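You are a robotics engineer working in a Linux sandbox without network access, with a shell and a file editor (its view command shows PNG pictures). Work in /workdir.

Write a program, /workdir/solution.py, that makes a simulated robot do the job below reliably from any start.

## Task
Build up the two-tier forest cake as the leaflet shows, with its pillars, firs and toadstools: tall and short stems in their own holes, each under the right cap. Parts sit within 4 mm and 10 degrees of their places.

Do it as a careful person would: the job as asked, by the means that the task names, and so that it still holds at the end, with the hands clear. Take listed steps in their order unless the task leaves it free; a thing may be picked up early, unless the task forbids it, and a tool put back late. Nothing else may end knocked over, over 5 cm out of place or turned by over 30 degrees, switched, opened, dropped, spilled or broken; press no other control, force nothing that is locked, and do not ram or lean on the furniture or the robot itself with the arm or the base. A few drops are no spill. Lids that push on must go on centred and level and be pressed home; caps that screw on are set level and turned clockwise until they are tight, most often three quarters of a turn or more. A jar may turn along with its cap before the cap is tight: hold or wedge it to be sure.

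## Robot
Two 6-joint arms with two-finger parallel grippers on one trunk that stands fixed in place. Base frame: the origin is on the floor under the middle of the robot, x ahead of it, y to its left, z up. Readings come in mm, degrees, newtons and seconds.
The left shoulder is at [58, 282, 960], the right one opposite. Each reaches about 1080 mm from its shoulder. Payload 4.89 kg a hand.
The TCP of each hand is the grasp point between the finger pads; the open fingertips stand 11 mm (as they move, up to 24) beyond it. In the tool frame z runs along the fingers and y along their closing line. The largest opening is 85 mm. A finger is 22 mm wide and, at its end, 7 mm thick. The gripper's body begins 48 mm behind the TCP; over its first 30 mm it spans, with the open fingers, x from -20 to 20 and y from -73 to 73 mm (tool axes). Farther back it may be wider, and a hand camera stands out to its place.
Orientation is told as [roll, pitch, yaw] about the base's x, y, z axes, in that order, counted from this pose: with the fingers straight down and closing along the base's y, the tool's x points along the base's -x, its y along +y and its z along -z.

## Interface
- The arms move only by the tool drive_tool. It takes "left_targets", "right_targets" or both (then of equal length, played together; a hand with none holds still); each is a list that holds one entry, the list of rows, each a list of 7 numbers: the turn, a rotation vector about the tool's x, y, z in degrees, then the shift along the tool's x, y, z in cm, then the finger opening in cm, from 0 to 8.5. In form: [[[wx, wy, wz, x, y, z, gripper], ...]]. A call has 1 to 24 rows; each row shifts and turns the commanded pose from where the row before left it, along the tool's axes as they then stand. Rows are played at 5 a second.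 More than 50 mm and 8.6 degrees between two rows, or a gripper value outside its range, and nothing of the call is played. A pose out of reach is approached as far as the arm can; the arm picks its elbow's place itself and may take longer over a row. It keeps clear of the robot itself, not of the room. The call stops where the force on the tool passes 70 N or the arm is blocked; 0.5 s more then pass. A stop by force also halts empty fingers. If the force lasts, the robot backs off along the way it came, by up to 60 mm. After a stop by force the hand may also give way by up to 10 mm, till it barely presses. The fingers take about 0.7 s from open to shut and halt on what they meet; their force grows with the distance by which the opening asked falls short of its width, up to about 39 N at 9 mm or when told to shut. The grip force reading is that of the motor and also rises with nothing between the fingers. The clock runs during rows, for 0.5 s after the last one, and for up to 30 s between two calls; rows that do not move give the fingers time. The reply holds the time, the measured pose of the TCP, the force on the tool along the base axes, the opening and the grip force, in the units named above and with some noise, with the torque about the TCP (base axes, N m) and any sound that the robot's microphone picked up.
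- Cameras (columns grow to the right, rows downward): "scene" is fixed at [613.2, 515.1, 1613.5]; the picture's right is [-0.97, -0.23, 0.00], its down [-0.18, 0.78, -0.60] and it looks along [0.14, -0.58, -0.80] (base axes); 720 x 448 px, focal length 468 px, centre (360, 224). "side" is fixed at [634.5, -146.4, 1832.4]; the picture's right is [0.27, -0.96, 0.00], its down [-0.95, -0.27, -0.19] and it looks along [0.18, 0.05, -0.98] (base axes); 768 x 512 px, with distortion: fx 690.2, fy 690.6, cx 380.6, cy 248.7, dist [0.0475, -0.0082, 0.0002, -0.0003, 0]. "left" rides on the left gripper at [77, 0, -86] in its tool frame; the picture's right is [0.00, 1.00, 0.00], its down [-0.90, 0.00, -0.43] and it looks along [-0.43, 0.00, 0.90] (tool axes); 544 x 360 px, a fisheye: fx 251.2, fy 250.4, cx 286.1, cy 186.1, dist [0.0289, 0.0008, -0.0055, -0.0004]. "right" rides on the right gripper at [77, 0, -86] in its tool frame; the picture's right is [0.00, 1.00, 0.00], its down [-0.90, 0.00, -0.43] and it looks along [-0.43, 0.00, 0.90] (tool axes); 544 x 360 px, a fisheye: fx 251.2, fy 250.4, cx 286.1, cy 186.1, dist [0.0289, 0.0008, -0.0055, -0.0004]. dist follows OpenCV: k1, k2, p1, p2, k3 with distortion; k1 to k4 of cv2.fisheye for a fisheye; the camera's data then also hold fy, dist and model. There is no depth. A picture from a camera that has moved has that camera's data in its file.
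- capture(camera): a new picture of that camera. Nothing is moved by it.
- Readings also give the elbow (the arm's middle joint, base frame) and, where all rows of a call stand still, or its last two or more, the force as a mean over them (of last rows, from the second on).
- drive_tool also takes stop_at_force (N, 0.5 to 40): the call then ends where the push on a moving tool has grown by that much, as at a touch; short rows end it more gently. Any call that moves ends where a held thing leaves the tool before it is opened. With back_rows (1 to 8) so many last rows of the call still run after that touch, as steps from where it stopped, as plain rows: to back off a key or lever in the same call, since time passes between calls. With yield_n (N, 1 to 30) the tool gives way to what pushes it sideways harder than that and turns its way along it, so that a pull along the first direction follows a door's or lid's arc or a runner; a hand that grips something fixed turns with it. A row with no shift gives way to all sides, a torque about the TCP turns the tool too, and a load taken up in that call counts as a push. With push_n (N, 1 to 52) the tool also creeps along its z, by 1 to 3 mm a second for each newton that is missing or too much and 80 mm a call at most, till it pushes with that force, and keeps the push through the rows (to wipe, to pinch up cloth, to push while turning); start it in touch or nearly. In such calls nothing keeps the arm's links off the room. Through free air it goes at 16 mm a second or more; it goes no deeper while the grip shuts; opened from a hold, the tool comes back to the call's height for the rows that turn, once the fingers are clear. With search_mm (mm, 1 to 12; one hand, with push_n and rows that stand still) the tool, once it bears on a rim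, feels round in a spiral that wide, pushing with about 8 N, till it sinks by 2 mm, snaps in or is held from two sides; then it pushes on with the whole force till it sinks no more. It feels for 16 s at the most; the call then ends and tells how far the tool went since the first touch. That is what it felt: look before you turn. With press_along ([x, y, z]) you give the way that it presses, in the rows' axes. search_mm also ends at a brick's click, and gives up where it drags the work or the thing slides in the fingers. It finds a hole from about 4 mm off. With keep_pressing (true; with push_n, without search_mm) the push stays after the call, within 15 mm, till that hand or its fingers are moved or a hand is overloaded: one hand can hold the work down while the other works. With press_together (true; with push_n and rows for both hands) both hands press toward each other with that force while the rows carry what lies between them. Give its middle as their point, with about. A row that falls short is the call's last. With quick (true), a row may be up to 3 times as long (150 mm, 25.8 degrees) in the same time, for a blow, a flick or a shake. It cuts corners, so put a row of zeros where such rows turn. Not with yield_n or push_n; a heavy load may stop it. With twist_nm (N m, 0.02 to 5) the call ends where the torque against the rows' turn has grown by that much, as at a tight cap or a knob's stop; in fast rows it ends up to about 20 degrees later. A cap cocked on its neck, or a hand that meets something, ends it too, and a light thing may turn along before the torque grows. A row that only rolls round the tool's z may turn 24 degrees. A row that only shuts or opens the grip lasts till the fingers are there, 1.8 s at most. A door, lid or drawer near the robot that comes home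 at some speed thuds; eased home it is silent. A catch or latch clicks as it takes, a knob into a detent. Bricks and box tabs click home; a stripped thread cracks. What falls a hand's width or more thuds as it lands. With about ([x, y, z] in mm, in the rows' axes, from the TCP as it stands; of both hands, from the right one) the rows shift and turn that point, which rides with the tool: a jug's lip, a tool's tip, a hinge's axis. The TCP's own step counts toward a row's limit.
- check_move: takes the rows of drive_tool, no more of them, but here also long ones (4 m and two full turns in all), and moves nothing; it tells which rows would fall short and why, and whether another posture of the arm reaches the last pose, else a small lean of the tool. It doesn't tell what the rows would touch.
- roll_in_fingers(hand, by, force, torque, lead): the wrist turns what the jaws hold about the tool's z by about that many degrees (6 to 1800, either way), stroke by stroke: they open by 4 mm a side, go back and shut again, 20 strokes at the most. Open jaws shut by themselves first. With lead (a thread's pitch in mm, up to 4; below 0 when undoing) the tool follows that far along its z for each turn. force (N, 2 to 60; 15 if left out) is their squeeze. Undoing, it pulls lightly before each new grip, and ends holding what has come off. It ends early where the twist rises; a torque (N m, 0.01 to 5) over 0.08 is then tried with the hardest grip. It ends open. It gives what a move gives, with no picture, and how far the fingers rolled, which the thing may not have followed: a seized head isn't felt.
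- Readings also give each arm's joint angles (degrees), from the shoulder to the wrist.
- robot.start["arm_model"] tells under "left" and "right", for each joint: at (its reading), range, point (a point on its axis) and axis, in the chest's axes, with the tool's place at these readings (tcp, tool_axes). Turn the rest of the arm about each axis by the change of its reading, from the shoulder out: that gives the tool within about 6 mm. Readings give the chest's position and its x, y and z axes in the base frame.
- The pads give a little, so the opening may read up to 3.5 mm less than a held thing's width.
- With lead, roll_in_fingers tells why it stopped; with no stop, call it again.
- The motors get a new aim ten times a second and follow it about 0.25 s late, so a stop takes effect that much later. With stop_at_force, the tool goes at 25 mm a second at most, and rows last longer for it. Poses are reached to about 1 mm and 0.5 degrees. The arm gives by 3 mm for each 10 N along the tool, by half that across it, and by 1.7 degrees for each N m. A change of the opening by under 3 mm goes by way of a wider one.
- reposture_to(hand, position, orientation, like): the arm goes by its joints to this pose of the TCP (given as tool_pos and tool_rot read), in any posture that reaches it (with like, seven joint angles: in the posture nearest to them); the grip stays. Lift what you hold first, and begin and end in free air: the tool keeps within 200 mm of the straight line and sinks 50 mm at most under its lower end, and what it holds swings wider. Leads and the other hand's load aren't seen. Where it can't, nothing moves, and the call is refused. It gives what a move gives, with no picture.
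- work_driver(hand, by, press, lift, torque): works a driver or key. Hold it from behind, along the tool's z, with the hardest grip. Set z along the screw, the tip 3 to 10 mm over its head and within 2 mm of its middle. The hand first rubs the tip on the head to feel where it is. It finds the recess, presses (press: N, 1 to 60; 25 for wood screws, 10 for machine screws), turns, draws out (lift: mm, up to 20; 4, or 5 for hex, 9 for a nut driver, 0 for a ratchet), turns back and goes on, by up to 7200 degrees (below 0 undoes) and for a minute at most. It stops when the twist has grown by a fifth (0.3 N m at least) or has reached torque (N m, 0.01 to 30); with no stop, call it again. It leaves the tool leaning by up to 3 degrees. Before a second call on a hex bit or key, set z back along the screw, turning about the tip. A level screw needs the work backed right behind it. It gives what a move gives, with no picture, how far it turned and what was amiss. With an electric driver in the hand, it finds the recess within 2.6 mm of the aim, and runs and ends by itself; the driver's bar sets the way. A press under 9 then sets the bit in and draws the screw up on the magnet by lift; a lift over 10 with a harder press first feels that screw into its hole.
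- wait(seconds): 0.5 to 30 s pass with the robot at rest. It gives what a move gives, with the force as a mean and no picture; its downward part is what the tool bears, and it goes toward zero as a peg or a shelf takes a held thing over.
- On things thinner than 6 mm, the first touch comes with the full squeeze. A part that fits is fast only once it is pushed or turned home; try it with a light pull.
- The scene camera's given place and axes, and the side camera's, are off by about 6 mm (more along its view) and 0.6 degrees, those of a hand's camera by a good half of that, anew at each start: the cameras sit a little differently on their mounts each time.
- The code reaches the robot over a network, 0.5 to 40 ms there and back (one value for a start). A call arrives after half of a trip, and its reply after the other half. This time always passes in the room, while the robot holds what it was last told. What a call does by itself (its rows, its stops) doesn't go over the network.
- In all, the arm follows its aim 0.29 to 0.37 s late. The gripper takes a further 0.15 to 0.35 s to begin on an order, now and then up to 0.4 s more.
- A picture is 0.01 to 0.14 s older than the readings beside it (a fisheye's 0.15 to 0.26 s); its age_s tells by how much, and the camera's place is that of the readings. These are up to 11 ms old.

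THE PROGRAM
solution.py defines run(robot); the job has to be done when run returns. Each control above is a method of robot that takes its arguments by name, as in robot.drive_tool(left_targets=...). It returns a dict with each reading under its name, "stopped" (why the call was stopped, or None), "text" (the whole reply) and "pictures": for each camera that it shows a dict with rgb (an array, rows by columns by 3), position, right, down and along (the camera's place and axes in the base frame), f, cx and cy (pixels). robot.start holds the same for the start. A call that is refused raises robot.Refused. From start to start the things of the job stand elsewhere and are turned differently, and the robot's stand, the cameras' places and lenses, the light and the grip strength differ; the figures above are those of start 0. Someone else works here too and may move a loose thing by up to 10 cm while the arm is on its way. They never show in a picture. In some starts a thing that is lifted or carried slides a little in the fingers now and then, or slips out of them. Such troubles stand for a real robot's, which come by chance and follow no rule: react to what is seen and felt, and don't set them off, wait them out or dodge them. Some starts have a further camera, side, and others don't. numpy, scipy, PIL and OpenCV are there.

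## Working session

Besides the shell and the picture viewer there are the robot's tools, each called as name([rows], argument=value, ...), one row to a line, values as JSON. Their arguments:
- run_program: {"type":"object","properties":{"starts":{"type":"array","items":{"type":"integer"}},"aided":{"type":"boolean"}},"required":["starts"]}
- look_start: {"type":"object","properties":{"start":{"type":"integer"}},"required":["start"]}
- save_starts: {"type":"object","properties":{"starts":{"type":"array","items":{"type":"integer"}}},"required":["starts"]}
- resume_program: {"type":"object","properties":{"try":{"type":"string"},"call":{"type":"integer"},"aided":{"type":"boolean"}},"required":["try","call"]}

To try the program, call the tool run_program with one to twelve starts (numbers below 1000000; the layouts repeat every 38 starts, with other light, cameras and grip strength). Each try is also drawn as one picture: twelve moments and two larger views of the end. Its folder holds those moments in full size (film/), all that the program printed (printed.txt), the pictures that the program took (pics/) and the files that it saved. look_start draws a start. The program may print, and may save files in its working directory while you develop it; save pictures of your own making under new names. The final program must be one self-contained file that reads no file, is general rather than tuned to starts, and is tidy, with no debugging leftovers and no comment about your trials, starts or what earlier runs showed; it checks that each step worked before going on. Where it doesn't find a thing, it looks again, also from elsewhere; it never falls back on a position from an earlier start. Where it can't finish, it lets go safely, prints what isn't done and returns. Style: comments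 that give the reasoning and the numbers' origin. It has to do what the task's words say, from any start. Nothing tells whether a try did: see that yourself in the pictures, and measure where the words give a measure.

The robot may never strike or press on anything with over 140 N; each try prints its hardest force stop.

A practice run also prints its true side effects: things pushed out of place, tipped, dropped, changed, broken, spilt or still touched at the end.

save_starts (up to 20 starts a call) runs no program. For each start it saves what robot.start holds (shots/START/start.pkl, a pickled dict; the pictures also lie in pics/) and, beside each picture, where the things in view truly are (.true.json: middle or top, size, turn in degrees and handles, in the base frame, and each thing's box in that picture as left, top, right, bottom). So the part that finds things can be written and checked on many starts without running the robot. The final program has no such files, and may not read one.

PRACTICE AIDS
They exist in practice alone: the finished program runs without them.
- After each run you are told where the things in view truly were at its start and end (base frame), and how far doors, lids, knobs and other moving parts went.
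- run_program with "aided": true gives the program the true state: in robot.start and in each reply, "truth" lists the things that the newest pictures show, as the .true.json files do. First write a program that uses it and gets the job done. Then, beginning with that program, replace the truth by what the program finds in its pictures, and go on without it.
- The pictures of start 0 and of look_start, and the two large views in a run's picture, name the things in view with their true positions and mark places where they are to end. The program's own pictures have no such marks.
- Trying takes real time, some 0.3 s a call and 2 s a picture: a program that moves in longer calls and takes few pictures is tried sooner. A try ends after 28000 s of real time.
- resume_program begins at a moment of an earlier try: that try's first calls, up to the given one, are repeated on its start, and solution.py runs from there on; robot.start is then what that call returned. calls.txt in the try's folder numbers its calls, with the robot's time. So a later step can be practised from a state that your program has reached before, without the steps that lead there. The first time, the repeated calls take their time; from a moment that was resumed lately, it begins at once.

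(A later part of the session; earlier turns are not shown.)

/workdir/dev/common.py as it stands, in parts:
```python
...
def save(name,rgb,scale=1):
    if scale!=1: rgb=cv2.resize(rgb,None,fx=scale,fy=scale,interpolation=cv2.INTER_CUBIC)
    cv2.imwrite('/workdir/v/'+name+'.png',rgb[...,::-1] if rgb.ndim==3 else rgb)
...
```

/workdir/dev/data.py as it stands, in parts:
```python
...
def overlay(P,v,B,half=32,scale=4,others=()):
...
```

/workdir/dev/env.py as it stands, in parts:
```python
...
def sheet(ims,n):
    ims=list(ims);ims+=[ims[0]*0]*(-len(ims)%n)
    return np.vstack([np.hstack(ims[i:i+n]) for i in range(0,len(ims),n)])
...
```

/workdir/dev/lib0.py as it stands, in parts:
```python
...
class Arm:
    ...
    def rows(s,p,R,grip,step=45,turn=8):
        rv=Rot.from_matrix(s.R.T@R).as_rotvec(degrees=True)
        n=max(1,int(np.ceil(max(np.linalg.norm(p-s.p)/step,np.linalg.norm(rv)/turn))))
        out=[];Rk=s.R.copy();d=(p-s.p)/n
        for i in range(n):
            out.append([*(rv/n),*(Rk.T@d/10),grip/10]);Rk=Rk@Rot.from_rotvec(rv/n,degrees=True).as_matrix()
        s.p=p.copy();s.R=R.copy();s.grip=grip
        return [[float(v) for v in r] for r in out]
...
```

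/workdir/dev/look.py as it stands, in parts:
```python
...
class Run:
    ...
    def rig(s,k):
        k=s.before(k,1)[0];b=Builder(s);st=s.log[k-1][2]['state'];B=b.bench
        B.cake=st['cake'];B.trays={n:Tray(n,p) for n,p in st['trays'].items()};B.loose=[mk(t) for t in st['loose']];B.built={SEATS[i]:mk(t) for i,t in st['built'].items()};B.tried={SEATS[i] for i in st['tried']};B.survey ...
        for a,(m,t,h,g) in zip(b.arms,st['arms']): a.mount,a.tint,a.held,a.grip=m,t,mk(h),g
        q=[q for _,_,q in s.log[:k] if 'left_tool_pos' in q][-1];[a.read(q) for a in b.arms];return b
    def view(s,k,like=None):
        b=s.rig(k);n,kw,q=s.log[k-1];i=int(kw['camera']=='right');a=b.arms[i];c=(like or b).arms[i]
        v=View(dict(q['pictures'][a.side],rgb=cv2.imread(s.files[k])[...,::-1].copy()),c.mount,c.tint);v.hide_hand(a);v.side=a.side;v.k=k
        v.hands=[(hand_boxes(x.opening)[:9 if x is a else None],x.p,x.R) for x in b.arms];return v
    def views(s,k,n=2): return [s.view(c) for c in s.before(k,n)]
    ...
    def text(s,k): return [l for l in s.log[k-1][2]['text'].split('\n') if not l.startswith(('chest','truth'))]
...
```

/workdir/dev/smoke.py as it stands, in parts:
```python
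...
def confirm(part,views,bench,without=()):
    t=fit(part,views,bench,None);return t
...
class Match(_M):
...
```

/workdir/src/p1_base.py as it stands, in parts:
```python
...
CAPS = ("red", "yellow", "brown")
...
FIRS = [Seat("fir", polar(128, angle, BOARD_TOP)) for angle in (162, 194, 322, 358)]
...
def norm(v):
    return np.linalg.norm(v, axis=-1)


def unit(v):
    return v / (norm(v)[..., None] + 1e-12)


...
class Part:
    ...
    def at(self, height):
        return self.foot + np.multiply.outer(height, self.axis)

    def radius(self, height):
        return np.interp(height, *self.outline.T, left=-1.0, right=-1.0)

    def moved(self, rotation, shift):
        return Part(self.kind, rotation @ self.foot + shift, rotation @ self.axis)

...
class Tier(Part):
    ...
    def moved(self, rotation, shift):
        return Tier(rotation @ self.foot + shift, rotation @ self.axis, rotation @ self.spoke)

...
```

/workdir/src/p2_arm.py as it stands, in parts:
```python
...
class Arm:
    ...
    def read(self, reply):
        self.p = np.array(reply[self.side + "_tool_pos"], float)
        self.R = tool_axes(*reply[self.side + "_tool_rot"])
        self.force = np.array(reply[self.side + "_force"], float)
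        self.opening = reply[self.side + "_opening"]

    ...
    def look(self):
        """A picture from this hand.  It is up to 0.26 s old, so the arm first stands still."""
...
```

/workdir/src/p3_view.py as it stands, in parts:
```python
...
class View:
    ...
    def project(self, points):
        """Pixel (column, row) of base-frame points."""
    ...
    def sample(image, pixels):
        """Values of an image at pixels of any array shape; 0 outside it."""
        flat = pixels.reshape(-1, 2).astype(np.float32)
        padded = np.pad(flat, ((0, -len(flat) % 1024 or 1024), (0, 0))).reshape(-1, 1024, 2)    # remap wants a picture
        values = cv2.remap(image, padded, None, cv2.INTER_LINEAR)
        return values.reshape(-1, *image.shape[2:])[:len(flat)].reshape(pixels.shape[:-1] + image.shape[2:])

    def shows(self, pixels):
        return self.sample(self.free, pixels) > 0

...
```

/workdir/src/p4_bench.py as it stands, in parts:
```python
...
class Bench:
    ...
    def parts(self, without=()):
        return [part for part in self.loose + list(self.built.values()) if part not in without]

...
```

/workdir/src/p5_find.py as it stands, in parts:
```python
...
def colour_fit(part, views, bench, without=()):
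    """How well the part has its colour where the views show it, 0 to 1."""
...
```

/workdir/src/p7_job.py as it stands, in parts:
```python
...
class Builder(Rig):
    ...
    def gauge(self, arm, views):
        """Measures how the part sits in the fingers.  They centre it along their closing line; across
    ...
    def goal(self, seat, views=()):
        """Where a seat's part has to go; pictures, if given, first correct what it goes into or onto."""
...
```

```bash
cd /workdir; cat > dev/t4.py <<'E'
exec(open('/workdir/dev/look.py').read())
def calls(r,a,b,side):
    for k in range(a,b+1):
        n,kw,q=r.log[k-1]
        if n=='capture': print(k,'capture',kw['camera']);continue
        s='left' if 'left_targets' in kw else 'right';rows=np.array(kw[s+'_targets'][0])
        print(k,s,len(rows),'grip',rows[-1,6],{x:y for x,y in kw.items() if 'targ' not in x},q['clock'],q[s+'_tool_pos'],q[s+'_tool_rot'],q[s+'_force'],q[s+'_opening'],[l[:150] for l in r.text(k) if not l.startswith(('left_','right_','left joints','right joints','clock'))])
r=Run('010_start22')
calls(r,641,664,'')
k=[k for k,(n,kw,q) in enumerate(r.log,1) if 130<k<150];calls(r,133,142,'')
E
python3 dev/t4.py | cut -c1-330
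```

```text
641 left 1 grip 2.33 {} 816.9 [852.2, -82.7, 922.0] [-75.0, 0.5, -1.5] [0.8, -0.5, -0.1] 23.1 []
642 capture left
643 left 1 grip 8.5 {} 823.8 [852.0, -82.8, 934.2] [-75.0, 0.4, -1.5] [0.7, 0.0, -0.2] 85.2 []
644 left 15 grip 8.5 {} 827.4 [834.5, 377.7, 868.0] [-46.5, -12.5, 12.7] [-0.4, 0.4, 0.3] 85.2 []
645 left 1 grip 8.5 {} 828.3 [834.7, 377.4, 868.7] [-46.4, -12.4, 12.6] [0.4, -0.1, -0.1] 85.2 []
646 capture left
647 left 8 grip 3.3335156771180783 {} 831.4 [838.5, 309.9, 798.7] [-0.2, -20.7, 30.1] [-0.5, -0.3, -0.2] 32.8 []
648 left 1 grip 3.3335156771180783 {} 832.3 [838.5, 309.8, 798.7] [-0.2, -20.7, 30.1] [0.1, 0.3, -0.9] 32.8 []
649 capture left
650 left 3 grip 3.3335156771180783 {} 833.7 [839.1, 310.5, 902.6] [-0.2, -20.7, 30.1] [0.4, -0.1, 1.2] 32.8 []
651 left 18 grip 3.3335156771180783 {} 838.0 [879.4, 308.2, 910.4] [-15.7, -24.1, -86.6] [1.4, 0.6, -0.2] 32.8 []
652 left 1 grip 3.3335156771180783 {} 838.8 [879.2, 308.1, 910.9] [-15.8, -24.1, -86.5] [0.0, 0.4, 0.2] 32.8 []
653 capture left
654 left 10 grip 3.3335156771180783 {} 841.6 [826.1, 277.9, 910.7] [16.0, -24.2, -33.6] [0.3, 0.5, -0.5] 32.8 []
655 left 1 grip 3.3335156771180783 {} 842.4 [826.1, 277.7, 910.4] [16.0, -24.0, -33.6] [-0.1, 0.1, 0.2] 32.8 []
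656 capture left
657 left 21 grip 3.3335156771180783 {} 847.4 [843.9, 309.0, 915.2] [0.0, -28.2, 120.0] [-0.3, -0.1, -0.1] 32.8 []
658 left 1 grip 3.3335156771180783 {} 848.2 [843.8, 309.1, 915.0] [0.1, -28.2, 119.9] [0.1, 0.6, 1.6] 32.8 []
659 capture left
660 left 6 grip 8.5 {} 854.4 [870.0, 137.2, 888.5] [-35.4, -38.2, 112.8] [-0.2, 0.3, -0.9] 85.1 []
661 left 1 grip 8.5 {} 855.3 [870.3, 136.2, 888.4] [-35.4, -38.3, 112.8] [-0.1, -0.8, -0.4] 85.1 []
662 capture left
663 left 10 grip 3.3335156771180783 {} 859.3 [902.0, 186.8, 814.1] [-1.0, 20.1, 119.5] [-0.3, 1.0, 0.8] 46.1 ['stopped in row 10 (left hand): the held thing left the tool; the commanded pose is now the measured one']
664 left 9 grip 8.5 {} 865.5 [843.9, 193.3, 882.6] [-46.4, -12.5, 87.8] [0.2, -0.6, -0.2] 85.4 []
133 capture right
134 left 13 grip 8.5 {} 195.6 [956.2, 256.8, 916.5] [-0.5, -37.3, -74.6] [-0.1, 1.4, -0.5] 85.2 []
135 left 1 grip 8.5 {} 196.4 [956.2, 255.9, 916.7] [-0.5, -37.2, -74.6] [-1.8, 0.8, 0.0] 85.2 []
136 capture left
137 left 11 grip 2.5 {} 199.3 [956.7, 220.6, 864.9] [-0.1, -30.6, 0.4] [-0.4, -0.4, 15.6] 39.1 []
138 left 8 grip 8.5 {} 201.9 [961.2, 278.7, 894.5] [-35.6, -37.3, -23.0] [0.3, 0.1, 0.8] 85.4 []
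139 left 1 grip 8.5 {} 203.1 [959.7, 278.5, 904.0] [-35.3, -38.3, -22.6] [0.7, -0.6, 0.1] 85.4 []
140 left 1 grip 8.5 {} 203.9 [959.6, 278.4, 904.1] [-35.3, -38.4, -22.6] [-0.5, 0.5, -0.6] 85.4 []
141 capture left
142 left 8 grip 2.5 {} 206.3 [958.0, 221.1, 852.7] [-0.2, -29.8, 0.4] [-0.4, 0.5, -0.2] 25.8 []
```

```bash
cd /workdir; cat >> dev/look.py <<'E'
def calls(r,a,b):
    for k in range(a,b+1):
        n,kw,q=r.log[k-1]
        if n=='capture': print(k,'capture',kw['camera']);continue
        s='left' if 'left_targets' in kw else 'right';rows=np.array(kw[s+'_targets'][0])
        print(k,s[0],len(rows),f'g{rows[-1,6]*10:.0f}',*[f'{x}={y}' for x,y in kw.items() if 'targ' not in x],q['clock'],q[s+'_tool_pos'],q[s+'_tool_rot'],q[s+'_force'],q[s+'_opening'],*[l[:130] for l in r.text(k) if not l.startswith(('left_','right_','left joints','right joints','clock'))])
E
cat > dev/t4.py <<'E'
exec(open('/workdir/dev/look.py').read())
r=Run('010_start6')
calls(r,284,292);calls(r,311,318)
ims=[]
for k in (326,333,341):
    b=r.rig(k);a=b.arms[0];P=a.held.moved(a.R,a.p)
    for v in r.views(k): ims+=[overlay(P,v,b.bench,45,3)]
b=r.rig(309);P=[p for p in b.bench.loose if p.kind=='short' and p.lean>45][0]
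ims+=[overlay(P,v,b.bench,45,3) for v in r.views(309)]
save('a',sheet(ims,4))
E
python3 dev/t4.py | cut -c1-250
```

```text
284 l 15 g22 393.3 [782.3, 251.8, 790.0] [-0.2, 33.4, 88.4] [-0.3, 1.1, -0.2] 22.0
285 l 1 g22 394.2 [782.3, 251.7, 790.2] [-0.3, 33.3, 88.3] [-0.6, -0.2, -0.4] 22.0
286 capture left
287 l 1 g22 395.1 [781.3, 251.3, 790.3] [-0.1, 32.8, 89.0] [0.4, 0.7, 0.1] 22.0
288 l 1 g22 stop_at_force=4.0 396.6 [782.1, 250.7, 769.2] [0.2, 32.4, 89.1] [0.1, 0.6, 0.3] 22.0
289 l 1 g22 397.4 [781.0, 251.4, 770.4] [0.2, 32.4, 89.1] [0.0, 0.4, -0.1] 22.0
290 l 1 g22 398.3 [780.9, 251.6, 769.2] [0.0, 32.8, 89.0] [-0.3, -0.1, 0.5] 22.0
291 l 4 g0 400.1 [781.1, 251.8, 770.2] [-0.1, 32.9, 89.0] [0.3, 1.3, 2.7] 12.0
292 l 1 g0 401.2 [781.0, 251.8, 776.3] [0.0, 32.8, 89.0] [-0.5, -1.0, -0.3] 0.0 stopped in row 1 (left hand): the held thing left the tool; the commanded pose is now the measured one
311 l 1 g22 429.2 [780.1, 244.2, 769.0] [-0.2, 36.0, 84.3] [-0.4, -0.1, 0.4] 21.5
312 l 1 g22 430.0 [781.9, 243.5, 768.0] [-0.2, 36.0, 83.8] [0.5, 0.1, 0.8] 21.5
313 l 1 g22 430.9 [781.7, 243.4, 768.9] [0.1, 35.5, 84.5] [0.5, 0.1, 0.5] 21.5
314 l 1 g22 431.7 [781.0, 243.1, 768.7] [0.4, 36.2, 84.2] [0.5, 0.1, -1.0] 21.5
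315 l 4 g0 433.5 [781.0, 243.2, 768.8] [0.4, 36.2, 84.2] [-0.3, 0.3, 0.0] 13.4
316 l 1 g0 434.3 [781.5, 242.8, 776.4] [0.4, 36.0, 84.2] [-0.2, 2.0, -0.5] 12.9
317 r 1 g23 435.3 [690.4, -123.5, 862.5] [-1.1, -18.3, -29.7] [0.0, 0.2, 0.1] 23.4
318 r 16 g23 439.2 [481.9, -517.5, 1049.3] [-0.1, 0.2, -0.1] [0.0, 0.3, -0.7] 22.9
```

View /workdir/v/a.png

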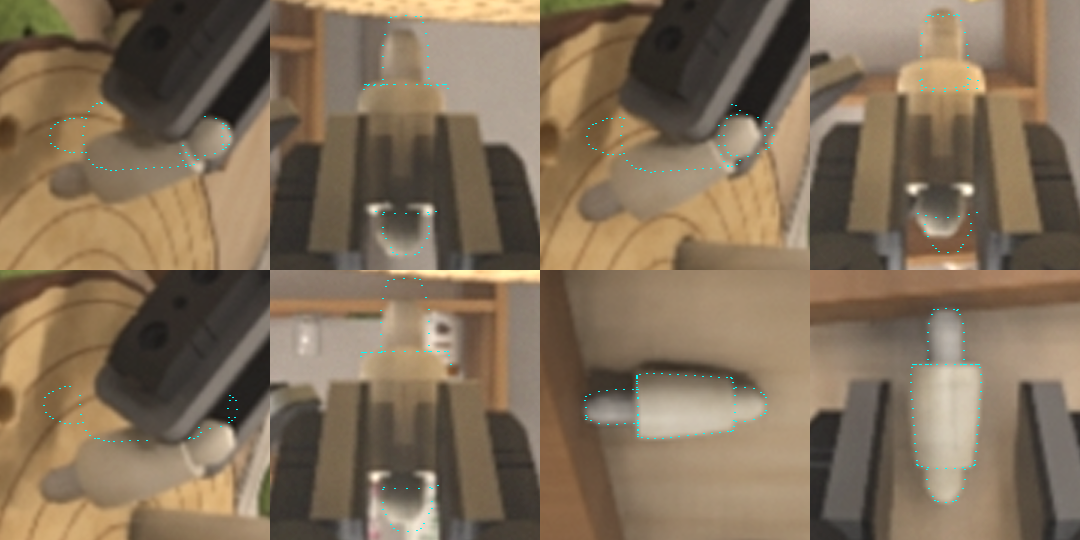

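```bash
cd /workdir; cat > dev/t4.py <<'E'
exec(open('/workdir/dev/look.py').read())
r=Run('010_start22');ims=[]
b=r.rig(687);a=b.arms[0];P=a.held.moved(a.R,a.p);vs=r.views(687);b.gauge(a,vs);Q=vs[0].load
for v in vs: v.load=None;ims+=[overlay(Q,v,b.bench,60,3)]
b=r.rig(700);G=b.goal(FIRS[0]);vs=r.views(700);Q=confirm(G,vs,b.bench);print(G.foot,Q.foot,Q.score,Match(G,vs,b.bench).score)
ims+=[overlay(Q,v,b.bench,60,3,[G]) for v in vs]
b=r.rig(670);P=[p for p in b.bench.loose if p.kind=='fir' and abs(p.foot[1]-181)<5][0];vs=r.views(671);Q=confirm(P,vs,b.bench,[P]);print([v.k for v in vs],Q.foot,Q.score)
ims+=[overlay(Q,v,b.bench,60,3) for v in vs]
save('a',sheet(ims,3))
for d in ('010_start2','010_start22'):
  r=Run(d);out=collections.defaultdict(list)
  for k in r.caps[20::3]:
    b=r.rig(k);v=r.view(k)
    for p in b.bench.parts():
        if p.kind in CAPS+('fir',) and norm(p.middle-v.eye)<330 and v.shows(v.project(p.middle)) and Match(p,[v],b.bench,[p]).sight>.7:
            pts=p.at(np.array([.5*p.length]));pts=pts+unit(v.eye-pts)*p.radius(.5*p.length);px=v.project(pts)
            out[p.kind,v.side].append([colour_fit(p,[v],b.bench),*((v.sample(v.log,px)[0]-v.tint)@np.array([[1/3,-1,0],[1/3,1,1],[1/3,0,-1]]))])
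  for k,x in sorted(out.items()): x=np.array(x);print(d,k,len(x),'fit',np.percentile(x[:,0],[5,50]),'mean',np.median(x[:,1:],0),'sd',x[:,1:].std(0))
E
python3 dev/t4.py | cut -c1-250
```

```text
[852.13 -12.93 743.8 ] [849.12 -15.7  743.59] 0.3847601301863753 0.34295146729376
[666, 669] [907.42 182.52 755.44] 0.5619603443832095
010_start2 ('brown', 'left') 7 fit [0.09 0.25] mean [-0.11 -0.08 -0.08] sd [0.11 0.03 0.02]
010_start2 ('brown', 'right') 19 fit [0.06 0.26] mean [-0.19 -0.12 -0.08] sd [0.2  0.02 0.05]
010_start2 ('fir', 'left') 36 fit [0.41 0.7 ] mean [-0.85  0.33  0.13] sd [0.1  0.06 0.04]
010_start2 ('fir', 'right') 4 fit [0.5  0.56] mean [-0.64  0.41  0.19] sd [0.04 0.02 0.02]
010_start2 ('red', 'right') 25 fit [0.25 0.42] mean [-0.   -0.31 -0.19] sd [0.3  0.11 0.02]
010_start2 ('yellow', 'left') 3 fit [0.25 0.39] mean [ 0.05 -0.04  0.36] sd [0.01 0.02 0.06]
010_start2 ('yellow', 'right') 36 fit [0.24 0.49] mean [-0.05 -0.06  0.32] sd [0.22 0.02 0.05]
010_start22 ('brown', 'right') 10 fit [0.06 0.34] mean [-0.21 -0.12 -0.05] sd [0.15 0.02 0.03]
010_start22 ('fir', 'left') 21 fit [0.36 0.66] mean [-0.68  0.35  0.1 ] sd [0.14 0.04 0.04]
010_start22 ('fir', 'right') 6 fit [0.16 0.35] mean [-0.42  0.36  0.1 ] sd [0.21 0.05 0.08]
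010_start22 ('red', 'left') 5 fit [0.24 0.35] mean [ 0.11 -0.23 -0.18] sd [0.18 0.08 0.02]
010_start22 ('red', 'right') 10 fit [0.28 0.47] mean [-0.01 -0.28 -0.17] sd [0.11 0.06 0.01]
010_start22 ('yellow', 'left') 3 fit [0.47 0.51] mean [-0.04 -0.05  0.47] sd [0.04 0.   0.01]
010_start22 ('yellow', 'right') 12 fit [0.31 0.61] mean [-0.03 -0.06  0.37] sd [0.14 0.02 0.05]
```

View /workdir/v/a.png

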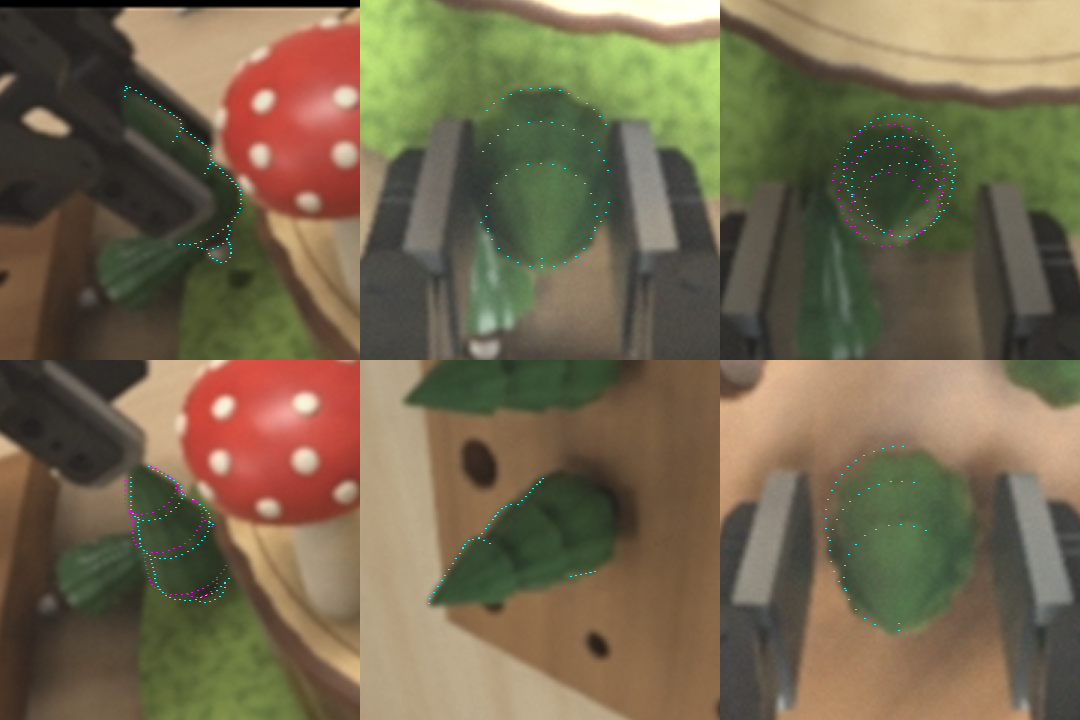

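```bash
cd /workdir; wc -l src/*.py dev/*.py; cat src/p1_base.py src/p2_arm.py
```

```text
   303 src/p1_base.py
   169 src/p2_arm.py
   216 src/p3_view.py
   258 src/p4_bench.py
   283 src/p5_find.py
    74 src/p6_plan.py
   403 src/p7_job.py
    60 dev/ba.py
    33 dev/ba2.py
    36 dev/capfit.py
    67 dev/common.py
    41 dev/data.py
    36 dev/env.py
    20 dev/fake.py
    35 dev/lib0.py
    29 dev/look.py
    27 dev/prof.py
    49 dev/rec.py
     7 dev/resnap.py
    32 dev/smoke.py
    34 dev/survey0.py
    20 dev/t1.py
    19 dev/t2.py
    15 dev/t3.py
    18 dev/t4.py
    34 dev/t5.py
  2318 total
"""Builds the two-tier forest cake of the leaflet.

Both hand cameras are first calibrated on the holes of the cake.  Then every part goes the same way:
it is found, a grip is planned that has room at both ends of the trip, it is picked up, its seat in
the fingers is measured with both hand cameras, it is lowered into its place by touch, and it is
looked at there.  Lengths are in mm, angles in degrees, places in the robot's base frame.
"""
import collections
import functools
import itertools

import cv2
import numpy as np
from scipy.ndimage import gaussian_filter1d, map_coordinates, maximum_filter1d
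from scipy.optimize import least_squares
from scipy.spatial import cKDTree
from scipy.spatial.transform import Rotation, Slerp

# ---------------------------------------------------------------------------------------------
# The kit.  Sizes were measured in rectified close-up pictures and by touch.
# ---------------------------------------------------------------------------------------------
UP = np.array([0.0, 0.0, 1.0])
TABLE = 740.0
BOARD_TOP, BOARD_RADIUS = TABLE + 15.8, 150.0
CAKE_TOP, CAKE_RADIUS = TABLE + 80.9, 102.0
RACK_TOP = TABLE + 28.0
TRAYS = {"rack": ((100.0, 100.0), RACK_TOP), "slate": ((95.0, 65.0), TABLE + 8.0)}     # half sizes, top
PEG = 12.0                  # length of the peg under a stem or a fir
PIN = 8.0                   # length of the pin on a stem, which a cap takes in
PILLAR_DEPTH = 63.0         # how far a pillar sinks into the cake
RACK_PILLAR_DEPTH = 24.0    # and into the rack
SMALL_HOLE, WIDE_HOLE = 4.6, 8.8    # radii
SQUARE = 28.0 * np.array([[1, 1, 0], [1, -1, 0], [-1, 1, 0], [-1, -1, 0.0]])      # of the pillars, and of the tier's pegs


def dome(radius, height):
    """Outline of a cap; all three kinds are this one shape, scaled."""
    return np.array([(0, 0.9), (0.1, 0.97), (0.3, 1), (0.5, 0.98), (0.72, 0.86), (0.89, 0.61), (0.98, 0.3), (1, 0.02)]) * (height, radius)


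# Every part is round: its outline as (height over its foot, radius).
OUTLINE = {kind: np.array(rows, float) for kind, rows in {
    "pillar": [(0, 8), (115, 8)],
    "short": [(0, 2.7), (4, 4), (12, 4), (12.01, 7.2), (15, 7.8), (34, 6.3), (34.01, 4.1), (38.5, 4.1), (42, 2.3)],
    "tall": [(0, 2.7), (4, 4), (12, 4), (12.01, 8), (17, 8.7), (57, 6.2), (57.01, 4.1), (61.5, 4.1), (65, 2.3)],
    "fir": [(0, 2.7), (4, 4), (12, 4), (12.01, 6.3), (26, 6.3), (26.01, 15), (46, 9.8), (46.01, 12.2), (61, 6.8),
            (61.01, 8.6), (80, 0.5)],
    "red": dome(21.0, 20.7),
    "yellow": dome(15.4, 22.1),
    "brown": dome(17.5, 20.3),
    "cake": [(0, BOARD_RADIUS), (BOARD_TOP - TABLE, BOARD_RADIUS), (BOARD_TOP - TABLE + 0.01, CAKE_RADIUS),
             (CAKE_TOP - TABLE, CAKE_RADIUS)],
    "tier": [(8, 63), (12, 63), (12.01, 48.5), (59, 48.5), (59.01, 8), (94, 8), (94.01, 4.1), (98.5, 4.1), (102, 2.3)],
    "peg": [(0, 2.7), (4, 4), (8, 4)],      # under the tier
}.items()}
CAPS = ("red", "yellow", "brown")


def polar(radius, angle, z):
    return np.array([radius * np.cos(np.radians(angle)), radius * np.sin(np.radians(angle)), z])


class Seat:
    """The place of one part: its foot in the cake's frame, and how deep it goes in."""

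    def __init__(self, kind, mouth, under=None):
        self.kind, self.mouth, self.under = kind, np.array(mouth, float), under
        self.depth = PILLAR_DEPTH if kind == "pillar" else PIN if kind in CAPS + ("tier",) else PEG
        self.foot = self.mouth - self.depth * UP

    def capped(self, colour):
        return Seat(colour, self.foot + OUTLINE[self.kind][-1, 0] * UP, self)


# The leaflet's steps 2 to 7, with the places of its view from above (x to the right, y toward the
# pillars).  Within a step, a place that the others would wall in comes first.
PILLARS = [Seat("pillar", corner + [0, 30, CAKE_TOP]) for corner in SQUARE]
STEMS = [Seat("short", polar(128, 230, BOARD_TOP)),
         Seat("short", polar(81, 248, CAKE_TOP)), Seat("short", polar(81, 292, CAKE_TOP)),
         Seat("tall", polar(81, 204, CAKE_TOP)), Seat("tall", polar(81, 336, CAKE_TOP))]
FIRS = [Seat("fir", polar(128, angle, BOARD_TOP)) for angle in (162, 194, 322, 358)]
TIER = Seat("tier", [0, 30, PILLARS[0].foot[2] + OUTLINE["pillar"][-1, 0]])
STEPS = [PILLARS, STEMS, [stem.capped(colour) for stem, colour in zip(STEMS, ("brown", "yellow", "brown", "red", "yellow"))],
         FIRS, [TIER], [TIER.capped("red")]]
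SEATS = [seat for step in STEPS for seat in step]
STOCK = collections.Counter(seat.kind for seat in SEATS)
CAKE_HOLES = [(seat.mouth, WIDE_HOLE if seat in PILLARS else SMALL_HOLE) for seat in PILLARS + STEMS + FIRS]
RACK_MOUTHS = np.array([(x, y, RACK_TOP) for x in (-75, -25, 25, 75) for y in (-75, -25, 25, 75)])


class Trouble(Exception):
    """A step did not work out; the message says what was seen or felt."""


class Stuck(Exception):
    """The job cannot be finished."""


# ---------------------------------------------------------------------------------------------
# Geometry
# ---------------------------------------------------------------------------------------------
def norm(v):
    return np.linalg.norm(v, axis=-1)


def unit(v):
    return v / (norm(v)[..., None] + 1e-12)


def dot(a, b):
    return np.sum(a * b, axis=-1)


def turn(vector):
    """Matrix of a rotation vector (or of many)."""
    return Rotation.from_rotvec(np.array(vector, float), degrees=True).as_matrix()


def turn_vector(matrix):
    return Rotation.from_matrix(matrix).as_rotvec(degrees=True)


def angle_between(a, b):
    return np.degrees(np.arctan2(norm(np.cross(a, b)), dot(a, b)))


def swing(a, b):
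    """The least rotation that takes direction a to direction b."""
    return turn(unit(np.cross(a, b)) * angle_between(a, b))


def across(axis):
    """Two directions at right angles to an axis and to each other."""
    first = unit(np.cross(axis, UP if abs(axis[2]) < 0.9 else [1.0, 0.0, 0.0]))
    return first, np.cross(axis, first)


def heading(angle):
    angle = np.radians(angle)
    return np.stack([np.cos(angle), np.sin(angle), 0 * angle], -1)


def bearing(v):
    return np.degrees(np.arctan2(v[..., 1], v[..., 0]))


def wrap(angle, period=360.0):
    return (angle + period / 2) % period - period / 2


def tool_axes(roll, pitch, yaw):
    """The tool's axes (columns) for an orientation as the robot tells it."""
    angles = np.stack(np.broadcast_arrays(roll, pitch, yaw), -1).astype(float)
    return Rotation.from_euler("xyz", angles, degrees=True).as_matrix() @ np.diag([-1.0, 1.0, -1.0])


def combinations(*ranges):
    """Every combination of the ranges' values, as one flat array for each range."""
    return [grid.ravel().astype(float) for grid in np.meshgrid(*ranges, indexing="ij")]


def on_table(pose, points):
    """Base-frame places of points of a flat-lying body whose pose is (x, y, yaw)."""
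    return np.asarray(points, float) @ turn(UP * pose[2]).T + [pose[0], pose[1], 0.0]


def boxes_block(boxes, origin, axes, eye, points):
    """Which lines from an eye to points pass through boxes (x0, x1, y0, y1, z0, z1) of some frame."""
    start, way = (eye - origin) @ axes, (points - eye) @ axes + 1e-9
    crossings = (boxes.reshape(-1, 3, 2) - start[:, None]) / way[:, None, :, None]
    first, last = crossings.min(axis=3).max(axis=2), crossings.max(axis=3).min(axis=2)
    return np.any(np.maximum(first, 0.0) < np.minimum(last, 1.0), axis=1)


class Part:
    """A round part: the middle of its foot, and its axis from foot to top."""

    def __init__(self, kind, foot, axis=UP):
        self.kind, self.foot, self.axis = kind, np.array(foot, float), np.array(axis, float)
        self.outline = OUTLINE[kind]
        self.length = self.outline[-1, 0]
        self.score = 0.0    # how well the pictures bore this pose out, 0 to 1

    def at(self, height):
        return self.foot + np.multiply.outer(height, self.axis)

    def radius(self, height):
        return np.interp(height, *self.outline.T, left=-1.0, right=-1.0)

    def moved(self, rotation, shift):
        return Part(self.kind, rotation @ self.foot + shift, rotation @ self.axis)

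    def rings(self, spacing=4.0, count=12):
        """Rings of points all over the surface."""
        heights = np.union1d(self.outline[:, 0], np.arange(self.outline[0, 0], self.length, spacing))
        spokes = heading(np.arange(count) * 360.0 / count)[:, :2] @ np.array(across(self.axis))
        return self.at(heights)[:, None] + self.radius(heights)[:, None, None] * spokes

    def blocks(self, eye, points):
        """Which lines from an eye to points pass through the part.  Each stretch of the outline is a
        cone, inside which a quadratic in the line's parameter is negative."""
        start, way = eye - self.foot, points - eye
        height, rise = start @ self.axis, (way @ self.axis)[:, None] + 1e-9
        start, way = start - height * self.axis, way - rise * self.axis
        heights, radii = self.outline.T
        slope = np.diff(radii) / np.diff(heights)
        crossings = (heights - height) / rise
        first = np.maximum(np.minimum(crossings[:, :-1], crossings[:, 1:]), 0.0)
        last = np.minimum(np.maximum(crossings[:, :-1], crossings[:, 1:]), 1.0)
        radius, growth = radii[:-1] + slope * (height - heights[:-1]), slope * rise
        a, b = dot(way, way)[:, None] - growth ** 2, (way @ start)[:, None] - radius * growth
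        t = np.stack([first, last, np.clip(-b / (a + 1e-12), first, last)])
        return np.any(((a * t + 2 * b) * t + start @ start < radius ** 2) & (first < last), axis=(0, 2))

    def edges(self, eye, spacing=2.0):
        """Points on the edges that an eye sees of the part, and the edges' directions."""
        height = (eye - self.foot) @ self.axis
        toward = eye - self.at(height)
        front = unit(toward + 1e-6 * across(self.axis)[0])
        side = np.cross(self.axis, front)
        closed = np.vstack([[self.outline[0, 0], 0], self.outline, [self.length, 0]])
        runs = np.diff(closed, axis=0)
        lengths, slants = norm(runs), unit(runs)
        facing = slants[:, ::-1] * [-1, 1]      # each stretch's normal, along the axis and outward

        # On the flanks, where the surface runs along the line of sight.
        stretch = np.repeat(np.arange(len(runs)), np.round(lengths / spacing).astype(int))
        share = (np.arange(len(stretch)) - np.searchsorted(stretch, stretch) + 0.5) / np.bincount(stretch)[stretch]
        flank = closed[stretch] + share[:, None] * runs[stretch]
        cosine = dot(flank - [height, 0], facing[stretch]) / (facing[stretch, 1] * norm(toward) + 1e-9)
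        keep = np.tile(np.flatnonzero(abs(cosine) < 1), 2)
        flank_angle = np.arccos(cosine[keep]) * np.repeat([1, -1], len(keep) // 2)

        # On the rims: all round where they are sharp, else where only one of their faces is seen.
        counts = np.ceil(2 * np.pi * self.outline[:, 1] / spacing).astype(int)
        rim = np.repeat(np.arange(len(counts)), counts)
        rim_angle = 2 * np.pi * (np.arange(len(rim)) - np.searchsorted(rim, rim)) / counts[rim]
        sight = np.stack([height + 0 * rim, norm(toward) * np.cos(rim_angle)], -1) - self.outline[rim]
        lower, upper = facing[rim], facing[rim + 1]
        edge = (dot(lower, upper) < 0.7) | (dot(sight, lower) * dot(sight, upper) < 0)

        angle = np.r_[flank_angle, rim_angle[edge]][:, None]
        spokes = np.cos(angle) * front + np.sin(angle) * side
        points, normals = (v[:, :1] * self.axis + v[:, 1:] * spokes for v in (
            np.vstack([flank[keep], self.outline[rim[edge]]]), np.vstack([facing[stretch[keep]], unit(lower + upper)[edge]])))
        directions = np.cross(self.axis, spokes)
        directions[:len(keep)] = np.cross(normals, directions)[:len(keep)]
        seen = ~self.blocks(eye, self.foot + points + 0.3 * normals)
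        return self.foot + points[seen], directions[seen]

    def overlaps(self, other):
        mine, theirs = (np.linspace(part.outline[0, 0], part.length, 12) for part in (self, other))
        return np.any(norm(self.at(mine)[:, None] - other.at(theirs)) < 0.6 * (self.radius(mine)[:, None] + other.radius(theirs)))

    @property
    def middle(self):
        return self.at(self.length / 2)

    @property
    def lean(self):
        return angle_between(self.axis, UP)


class Tier(Part):
    """The small tier once its pegs are known.  A side of their square runs along spoke."""

    def __init__(self, foot, axis, spoke):
        super().__init__("tier", foot, axis)
        self.spoke = unit(spoke - dot(spoke, axis) * axis)

    def moved(self, rotation, shift):
        return Tier(rotation @ self.foot + shift, rotation @ self.axis, rotation @ self.spoke)

    def edges(self, eye, spacing=6.0):
        """The pegs' edges get many more points than their length, since only they show the turn."""
        feet = self.foot + SQUARE[:, :2] @ [self.spoke, np.cross(self.axis, self.spoke)]
        points, directions = map(np.vstack, zip(*[Part("peg", foot, self.axis).edges(eye, 0.8) for foot in feet]))
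        seen = ~self.blocks(eye, points - 0.3 * self.axis)
        return [np.vstack(pair) for pair in zip(super().edges(eye, spacing), (points[seen], directions[seen]))]


class Tray:
    """The rack or the slate: a flat box on the table."""

    def __init__(self, kind, pose):
        self.kind, self.pose = kind, np.array(pose, float)
        self.half, self.top = TRAYS[kind]
        self.middle, self.axis = np.array([*self.pose[:2], self.top]), UP
        self.score = 0.0

    def moved(self, rotation, shift):
        return Tray(self.kind, [*(rotation @ self.middle + shift)[:2], self.pose[2] + bearing(rotation[:, 0])])

    def blocks(self, eye, points):
        box = np.r_[np.outer(self.half, [-1, 1]).ravel(), TABLE - self.top, -0.5]
        return boxes_block(box, self.middle, turn(UP * self.pose[2]), eye, points)

    def edges(self, eye, spacing=6.0):
        """Points on the rim of its top, and the rim's direction."""
        corners = on_table(self.pose, [[x * self.half[0], y * self.half[1], self.top]
                                       for x, y in ((1, 1), (-1, 1), (-1, -1), (1, -1), (1, 1))])
        sides = [np.linspace(a, b, int(norm(b - a) / spacing)) for a, b in zip(corners, corners[1:])]
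        return np.vstack([side[1:-1] for side in sides]), unit(np.vstack([side[2:] - side[1:-1] for side in sides]))
# ---------------------------------------------------------------------------------------------
# The arms
# ---------------------------------------------------------------------------------------------
FULL_OPENING = 85.0
PAD_HALF = 11.0
CAMERA = np.array([77.0, 0.0, -86.0])   # in the tool frame
CAMERA_AXES = turn([0.0, -25.6, 0.0]) @ turn([0.0, 0.0, 90.0])     # its right, down and along
LINK_RADIUS = 50.0


def fingertip(opening):
    """How far the fingertips stand beyond the TCP: they swing on links of 57 mm."""
    return 24.3 - 57.0 + np.sqrt(57.0 ** 2 - (opening / 2 - 5.0) ** 2)


def hand_boxes(opening):
    """The hand as boxes (x0, x1, y0, y1, z0, z1) in the tool frame, from its outline as the other
    hand's camera sees it.  The first four are the fingers."""
    tip, inner = fingertip(opening), opening / 2
    finger = [(11, inner, inner + 7, tip - 9, tip), (11, inner, inner + 14, tip - 42, tip - 9),
              (14, inner, inner + 32, tip - 56, tip - 42), (19, inner - 4, min(inner + 44, 76), tip - 75, tip - 56)]
    boxes = [(-x, x, *sorted((side * y0, side * y1)), z0, z1) for x, y0, y1, z0, z1 in finger for side in (1, -1)]
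    return np.array(boxes + [(-20, 20, -74, 74, -100, min(tip - 75, -50)),   # palm and knuckles
                             (-38, 38, -38, 38, -200, -100),                 # body
                             (38, 101, -17, 17, -125, -84),                  # camera and its bracket
                             (-55, -33, -18, 18, -130, -84)], float)         # box on the body's back


def box_points(box, spacing):
    """Points on a box's faces."""
    ranges = [np.linspace(low, high, int(np.ceil((high - low) / spacing)) + 1) for low, high in box.reshape(3, 2)]
    points = np.stack(combinations(*ranges), -1)
    return points[np.any((points == box[::2]) | (points == box[1::2]), axis=1)]


@functools.lru_cache(maxsize=None)
def hand_points(opening):
    """Points on the fingers (which may come close to a surface below them), and on the rest."""
    boxes = hand_boxes(opening)
    return (np.vstack([box_points(box, 7.5) for box in boxes[:4]]),
            np.vstack([box_points(box, 20.0 if k == 9 else 13.0) for k, box in enumerate(boxes[4:], 4)]))


class Arm:
    """One arm: its kinematics, its newest readings and its plain moves."""

    def __init__(self, robot, side):
        self.robot, self.side = robot, side
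        self.sign = 1.0 if side == "left" else -1.0
        model = robot.start["arm_model"][side]
        point, axis = np.array(model["point"]), np.array(model["axis"])
        self.base = point[0] + robot.start["chest position"]
        self.limits = np.delete(np.array(model["range"]), 2, axis=0)    # the third entry is no joint

        def in_plane(a, b):
            return norm(np.cross(a - b, axis[1]))

        self.upper, self.fore = in_plane(point[3], point[1]), in_plane(point[4], point[3])
        self.offset = abs(dot(point[5] - point[0], axis[1]))
        self.wrist = abs(dot(point[6] - point[5], axis[5]))
        self.hand = abs(dot(model["tcp"] - point[5], axis[6]))
        self.mount = np.zeros(6)    # the camera's shift and turn from its given place, in its own axes
        self.tint = None            # the table's colour as the camera shows it
        self.held = None            # the part in the fingers, in the tool frame
        self.read(robot.start)
        self.grip = min(self.opening, FULL_OPENING)

    def read(self, reply):
        self.p = np.array(reply[self.side + "_tool_pos"], float)
        self.R = tool_axes(*reply[self.side + "_tool_rot"])
        self.force = np.array(reply[self.side + "_force"], float)
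        self.opening = reply[self.side + "_opening"]

    def joints(self, p, R):
        """Joint angles for tool poses (elbow up, as the arm stands), and the degrees that are left
        to the nearest joint's end; these are negative for a pose out of reach."""
        z = R[..., 2]
        wrist = p - self.hand * z - self.base
        swivel = bearing(wrist) + self.sign * np.degrees(np.arcsin(np.minimum(self.offset / norm(wrist[..., :2]), 1)))
        ahead, sideways = heading(swivel), heading(swivel + 90)
        link = unit(np.cross(z, sideways))
        end = wrist - self.wrist * link
        out, height = dot(end, ahead), end[..., 2]
        cosine = (out ** 2 + height ** 2 - self.upper ** 2 - self.fore ** 2) / (2 * self.upper * self.fore)
        bend = np.arccos(np.clip(cosine, -1, 1))
        lift = np.arctan2(out, height) - np.arctan2(self.fore * np.sin(bend), self.upper + self.fore * np.cos(bend))
        pitch = lift + bend + np.pi / 2 - np.arctan2(dot(link, ahead), link[..., 2])
        lean = np.pi / 2 + self.sign * np.arcsin(np.clip(dot(z, sideways), -1, 1))
        roll = -self.sign * np.arctan2(dot(np.cross(-link, R[..., 0]), z), dot(-link, R[..., 0]))
        q = np.stack([-self.sign * swivel, *np.degrees([lift, bend, pitch, lean, roll])], -1)
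        slack = np.minimum(q - self.limits[:, 0], self.limits[:, 1] - q)
        # A nearly straight elbow gains hardly any reach, so its last degrees count for little.
        slack[..., 2] -= 10.0
        return q, slack.min(axis=-1)

    def chain(self, q):
        """For joint angles: the TCP, the tool's axes, and points along the arm's links."""
        swivel = -self.sign * q[..., 0]
        ahead, sideways = heading(swivel), heading(swivel + 90)

        def direction(angle):
            angle = np.radians(angle)[..., None]
            return np.sin(angle) * ahead + np.cos(angle) * UP

        elbow = self.base + self.upper * direction(q[..., 1])
        end = elbow + self.fore * direction(q[..., 1] + q[..., 2])
        slant = q[..., 1] + q[..., 2] - q[..., 3] + 90
        link = direction(slant)
        inner = end - self.sign * self.offset * sideways
        wrist = inner + self.wrist * link
        lean, roll = np.radians(q[..., 4:5] - 90), -self.sign * np.radians(q[..., 5:6])
        z = np.cos(lean) * direction(slant + 90) + self.sign * np.sin(lean) * sideways
        x = -np.cos(roll) * link - np.sin(roll) * np.cross(z, link)
        p = wrist + self.hand * z
        corners = [elbow, end, inner, wrist, p - 200 * z]
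        links = [a + (b - a) * t for a, b, count in zip(corners, corners[1:], (8, 3, 2, 2))
                 for t in np.arange(1, count + 1) / count]
        return p, np.stack([x, np.cross(z, x), z], -1), np.stack(links, -2)

    def body(self, p, R, opening):
        """For tool poses: points on the fingers, and on the rest of the hand and the arm."""
        fingers, rest = (points @ np.swapaxes(R, -1, -2) + p[..., None, :] for points in hand_points(round(opening)))
        links = self.chain(self.joints(p, R)[0])[2]
        shell = links[..., None, :] + LINK_RADIUS * np.vstack([np.eye(3), -np.eye(3)])
        return fingers, np.concatenate([rest, shell.reshape(*links.shape[:-2], -1, 3)], axis=-2)

    def follow(self, poses, rest=0, **options):
        """Plays tool poses, one row each, then rows that stand still.  Rows are steps, and they are
        counted from the measured pose, so that no error adds up.  Returns why it stopped, or None."""
        rows, p, R = [], self.p, self.R
        for goal, axes in poses:
            rows.append([*turn_vector(R.T @ axes), *(R.T @ (goal - p) / 10), self.grip / 10])
            p, R = goal, axes
        rows = np.array(rows + [[0, 0, 0, 0, 0, 0, self.grip / 10]] * rest).tolist()
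        for first in range(0, len(rows), 24):
            reply = self.robot.drive_tool(**{self.side + "_targets": [rows[first:first + 24]]}, **options)
            self.read(reply)
            if reply["stopped"]:
                return reply["stopped"]
        return None

    def move(self, p, R=None, step=40.0, rest=0, **options):
        """Moves in a straight line."""
        R = self.R if R is None else R
        spin = turn_vector(R @ self.R.T)
        count = int(max(norm(p - self.p) / step, norm(spin) / 7.5)) + 1
        return self.follow([(self.p + (p - self.p) * t, turn(spin * t) @ self.R)
                            for t in np.arange(1, count + 1) / count], rest, **options)

    def settle(self, p, R, within=0.45, tries=4):
        """The joints stick by about a millimetre: asks for the rest of the way till the pose is met."""
        for _ in range(tries):
            if norm(p - self.p) < within and norm(turn_vector(R @ self.R.T)) < 0.3:
                break
            self.move(p, R)

        """Opens or shuts; the fingers begin up to 0.75 s late and need up to 0.7 s."""
        self.grip = float(np.clip(opening, 0.0, FULL_OPENING))
        self.follow([], rest=4)

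    def look(self):
        """A picture from this hand.  It is up to 0.26 s old, so the arm first stands still."""
        self.follow([], rest=1)
        view = View(self.robot.capture(camera=self.side)["pictures"][self.side], self.mount, self.tint)
        view.hide_hand(self)
        return view
```

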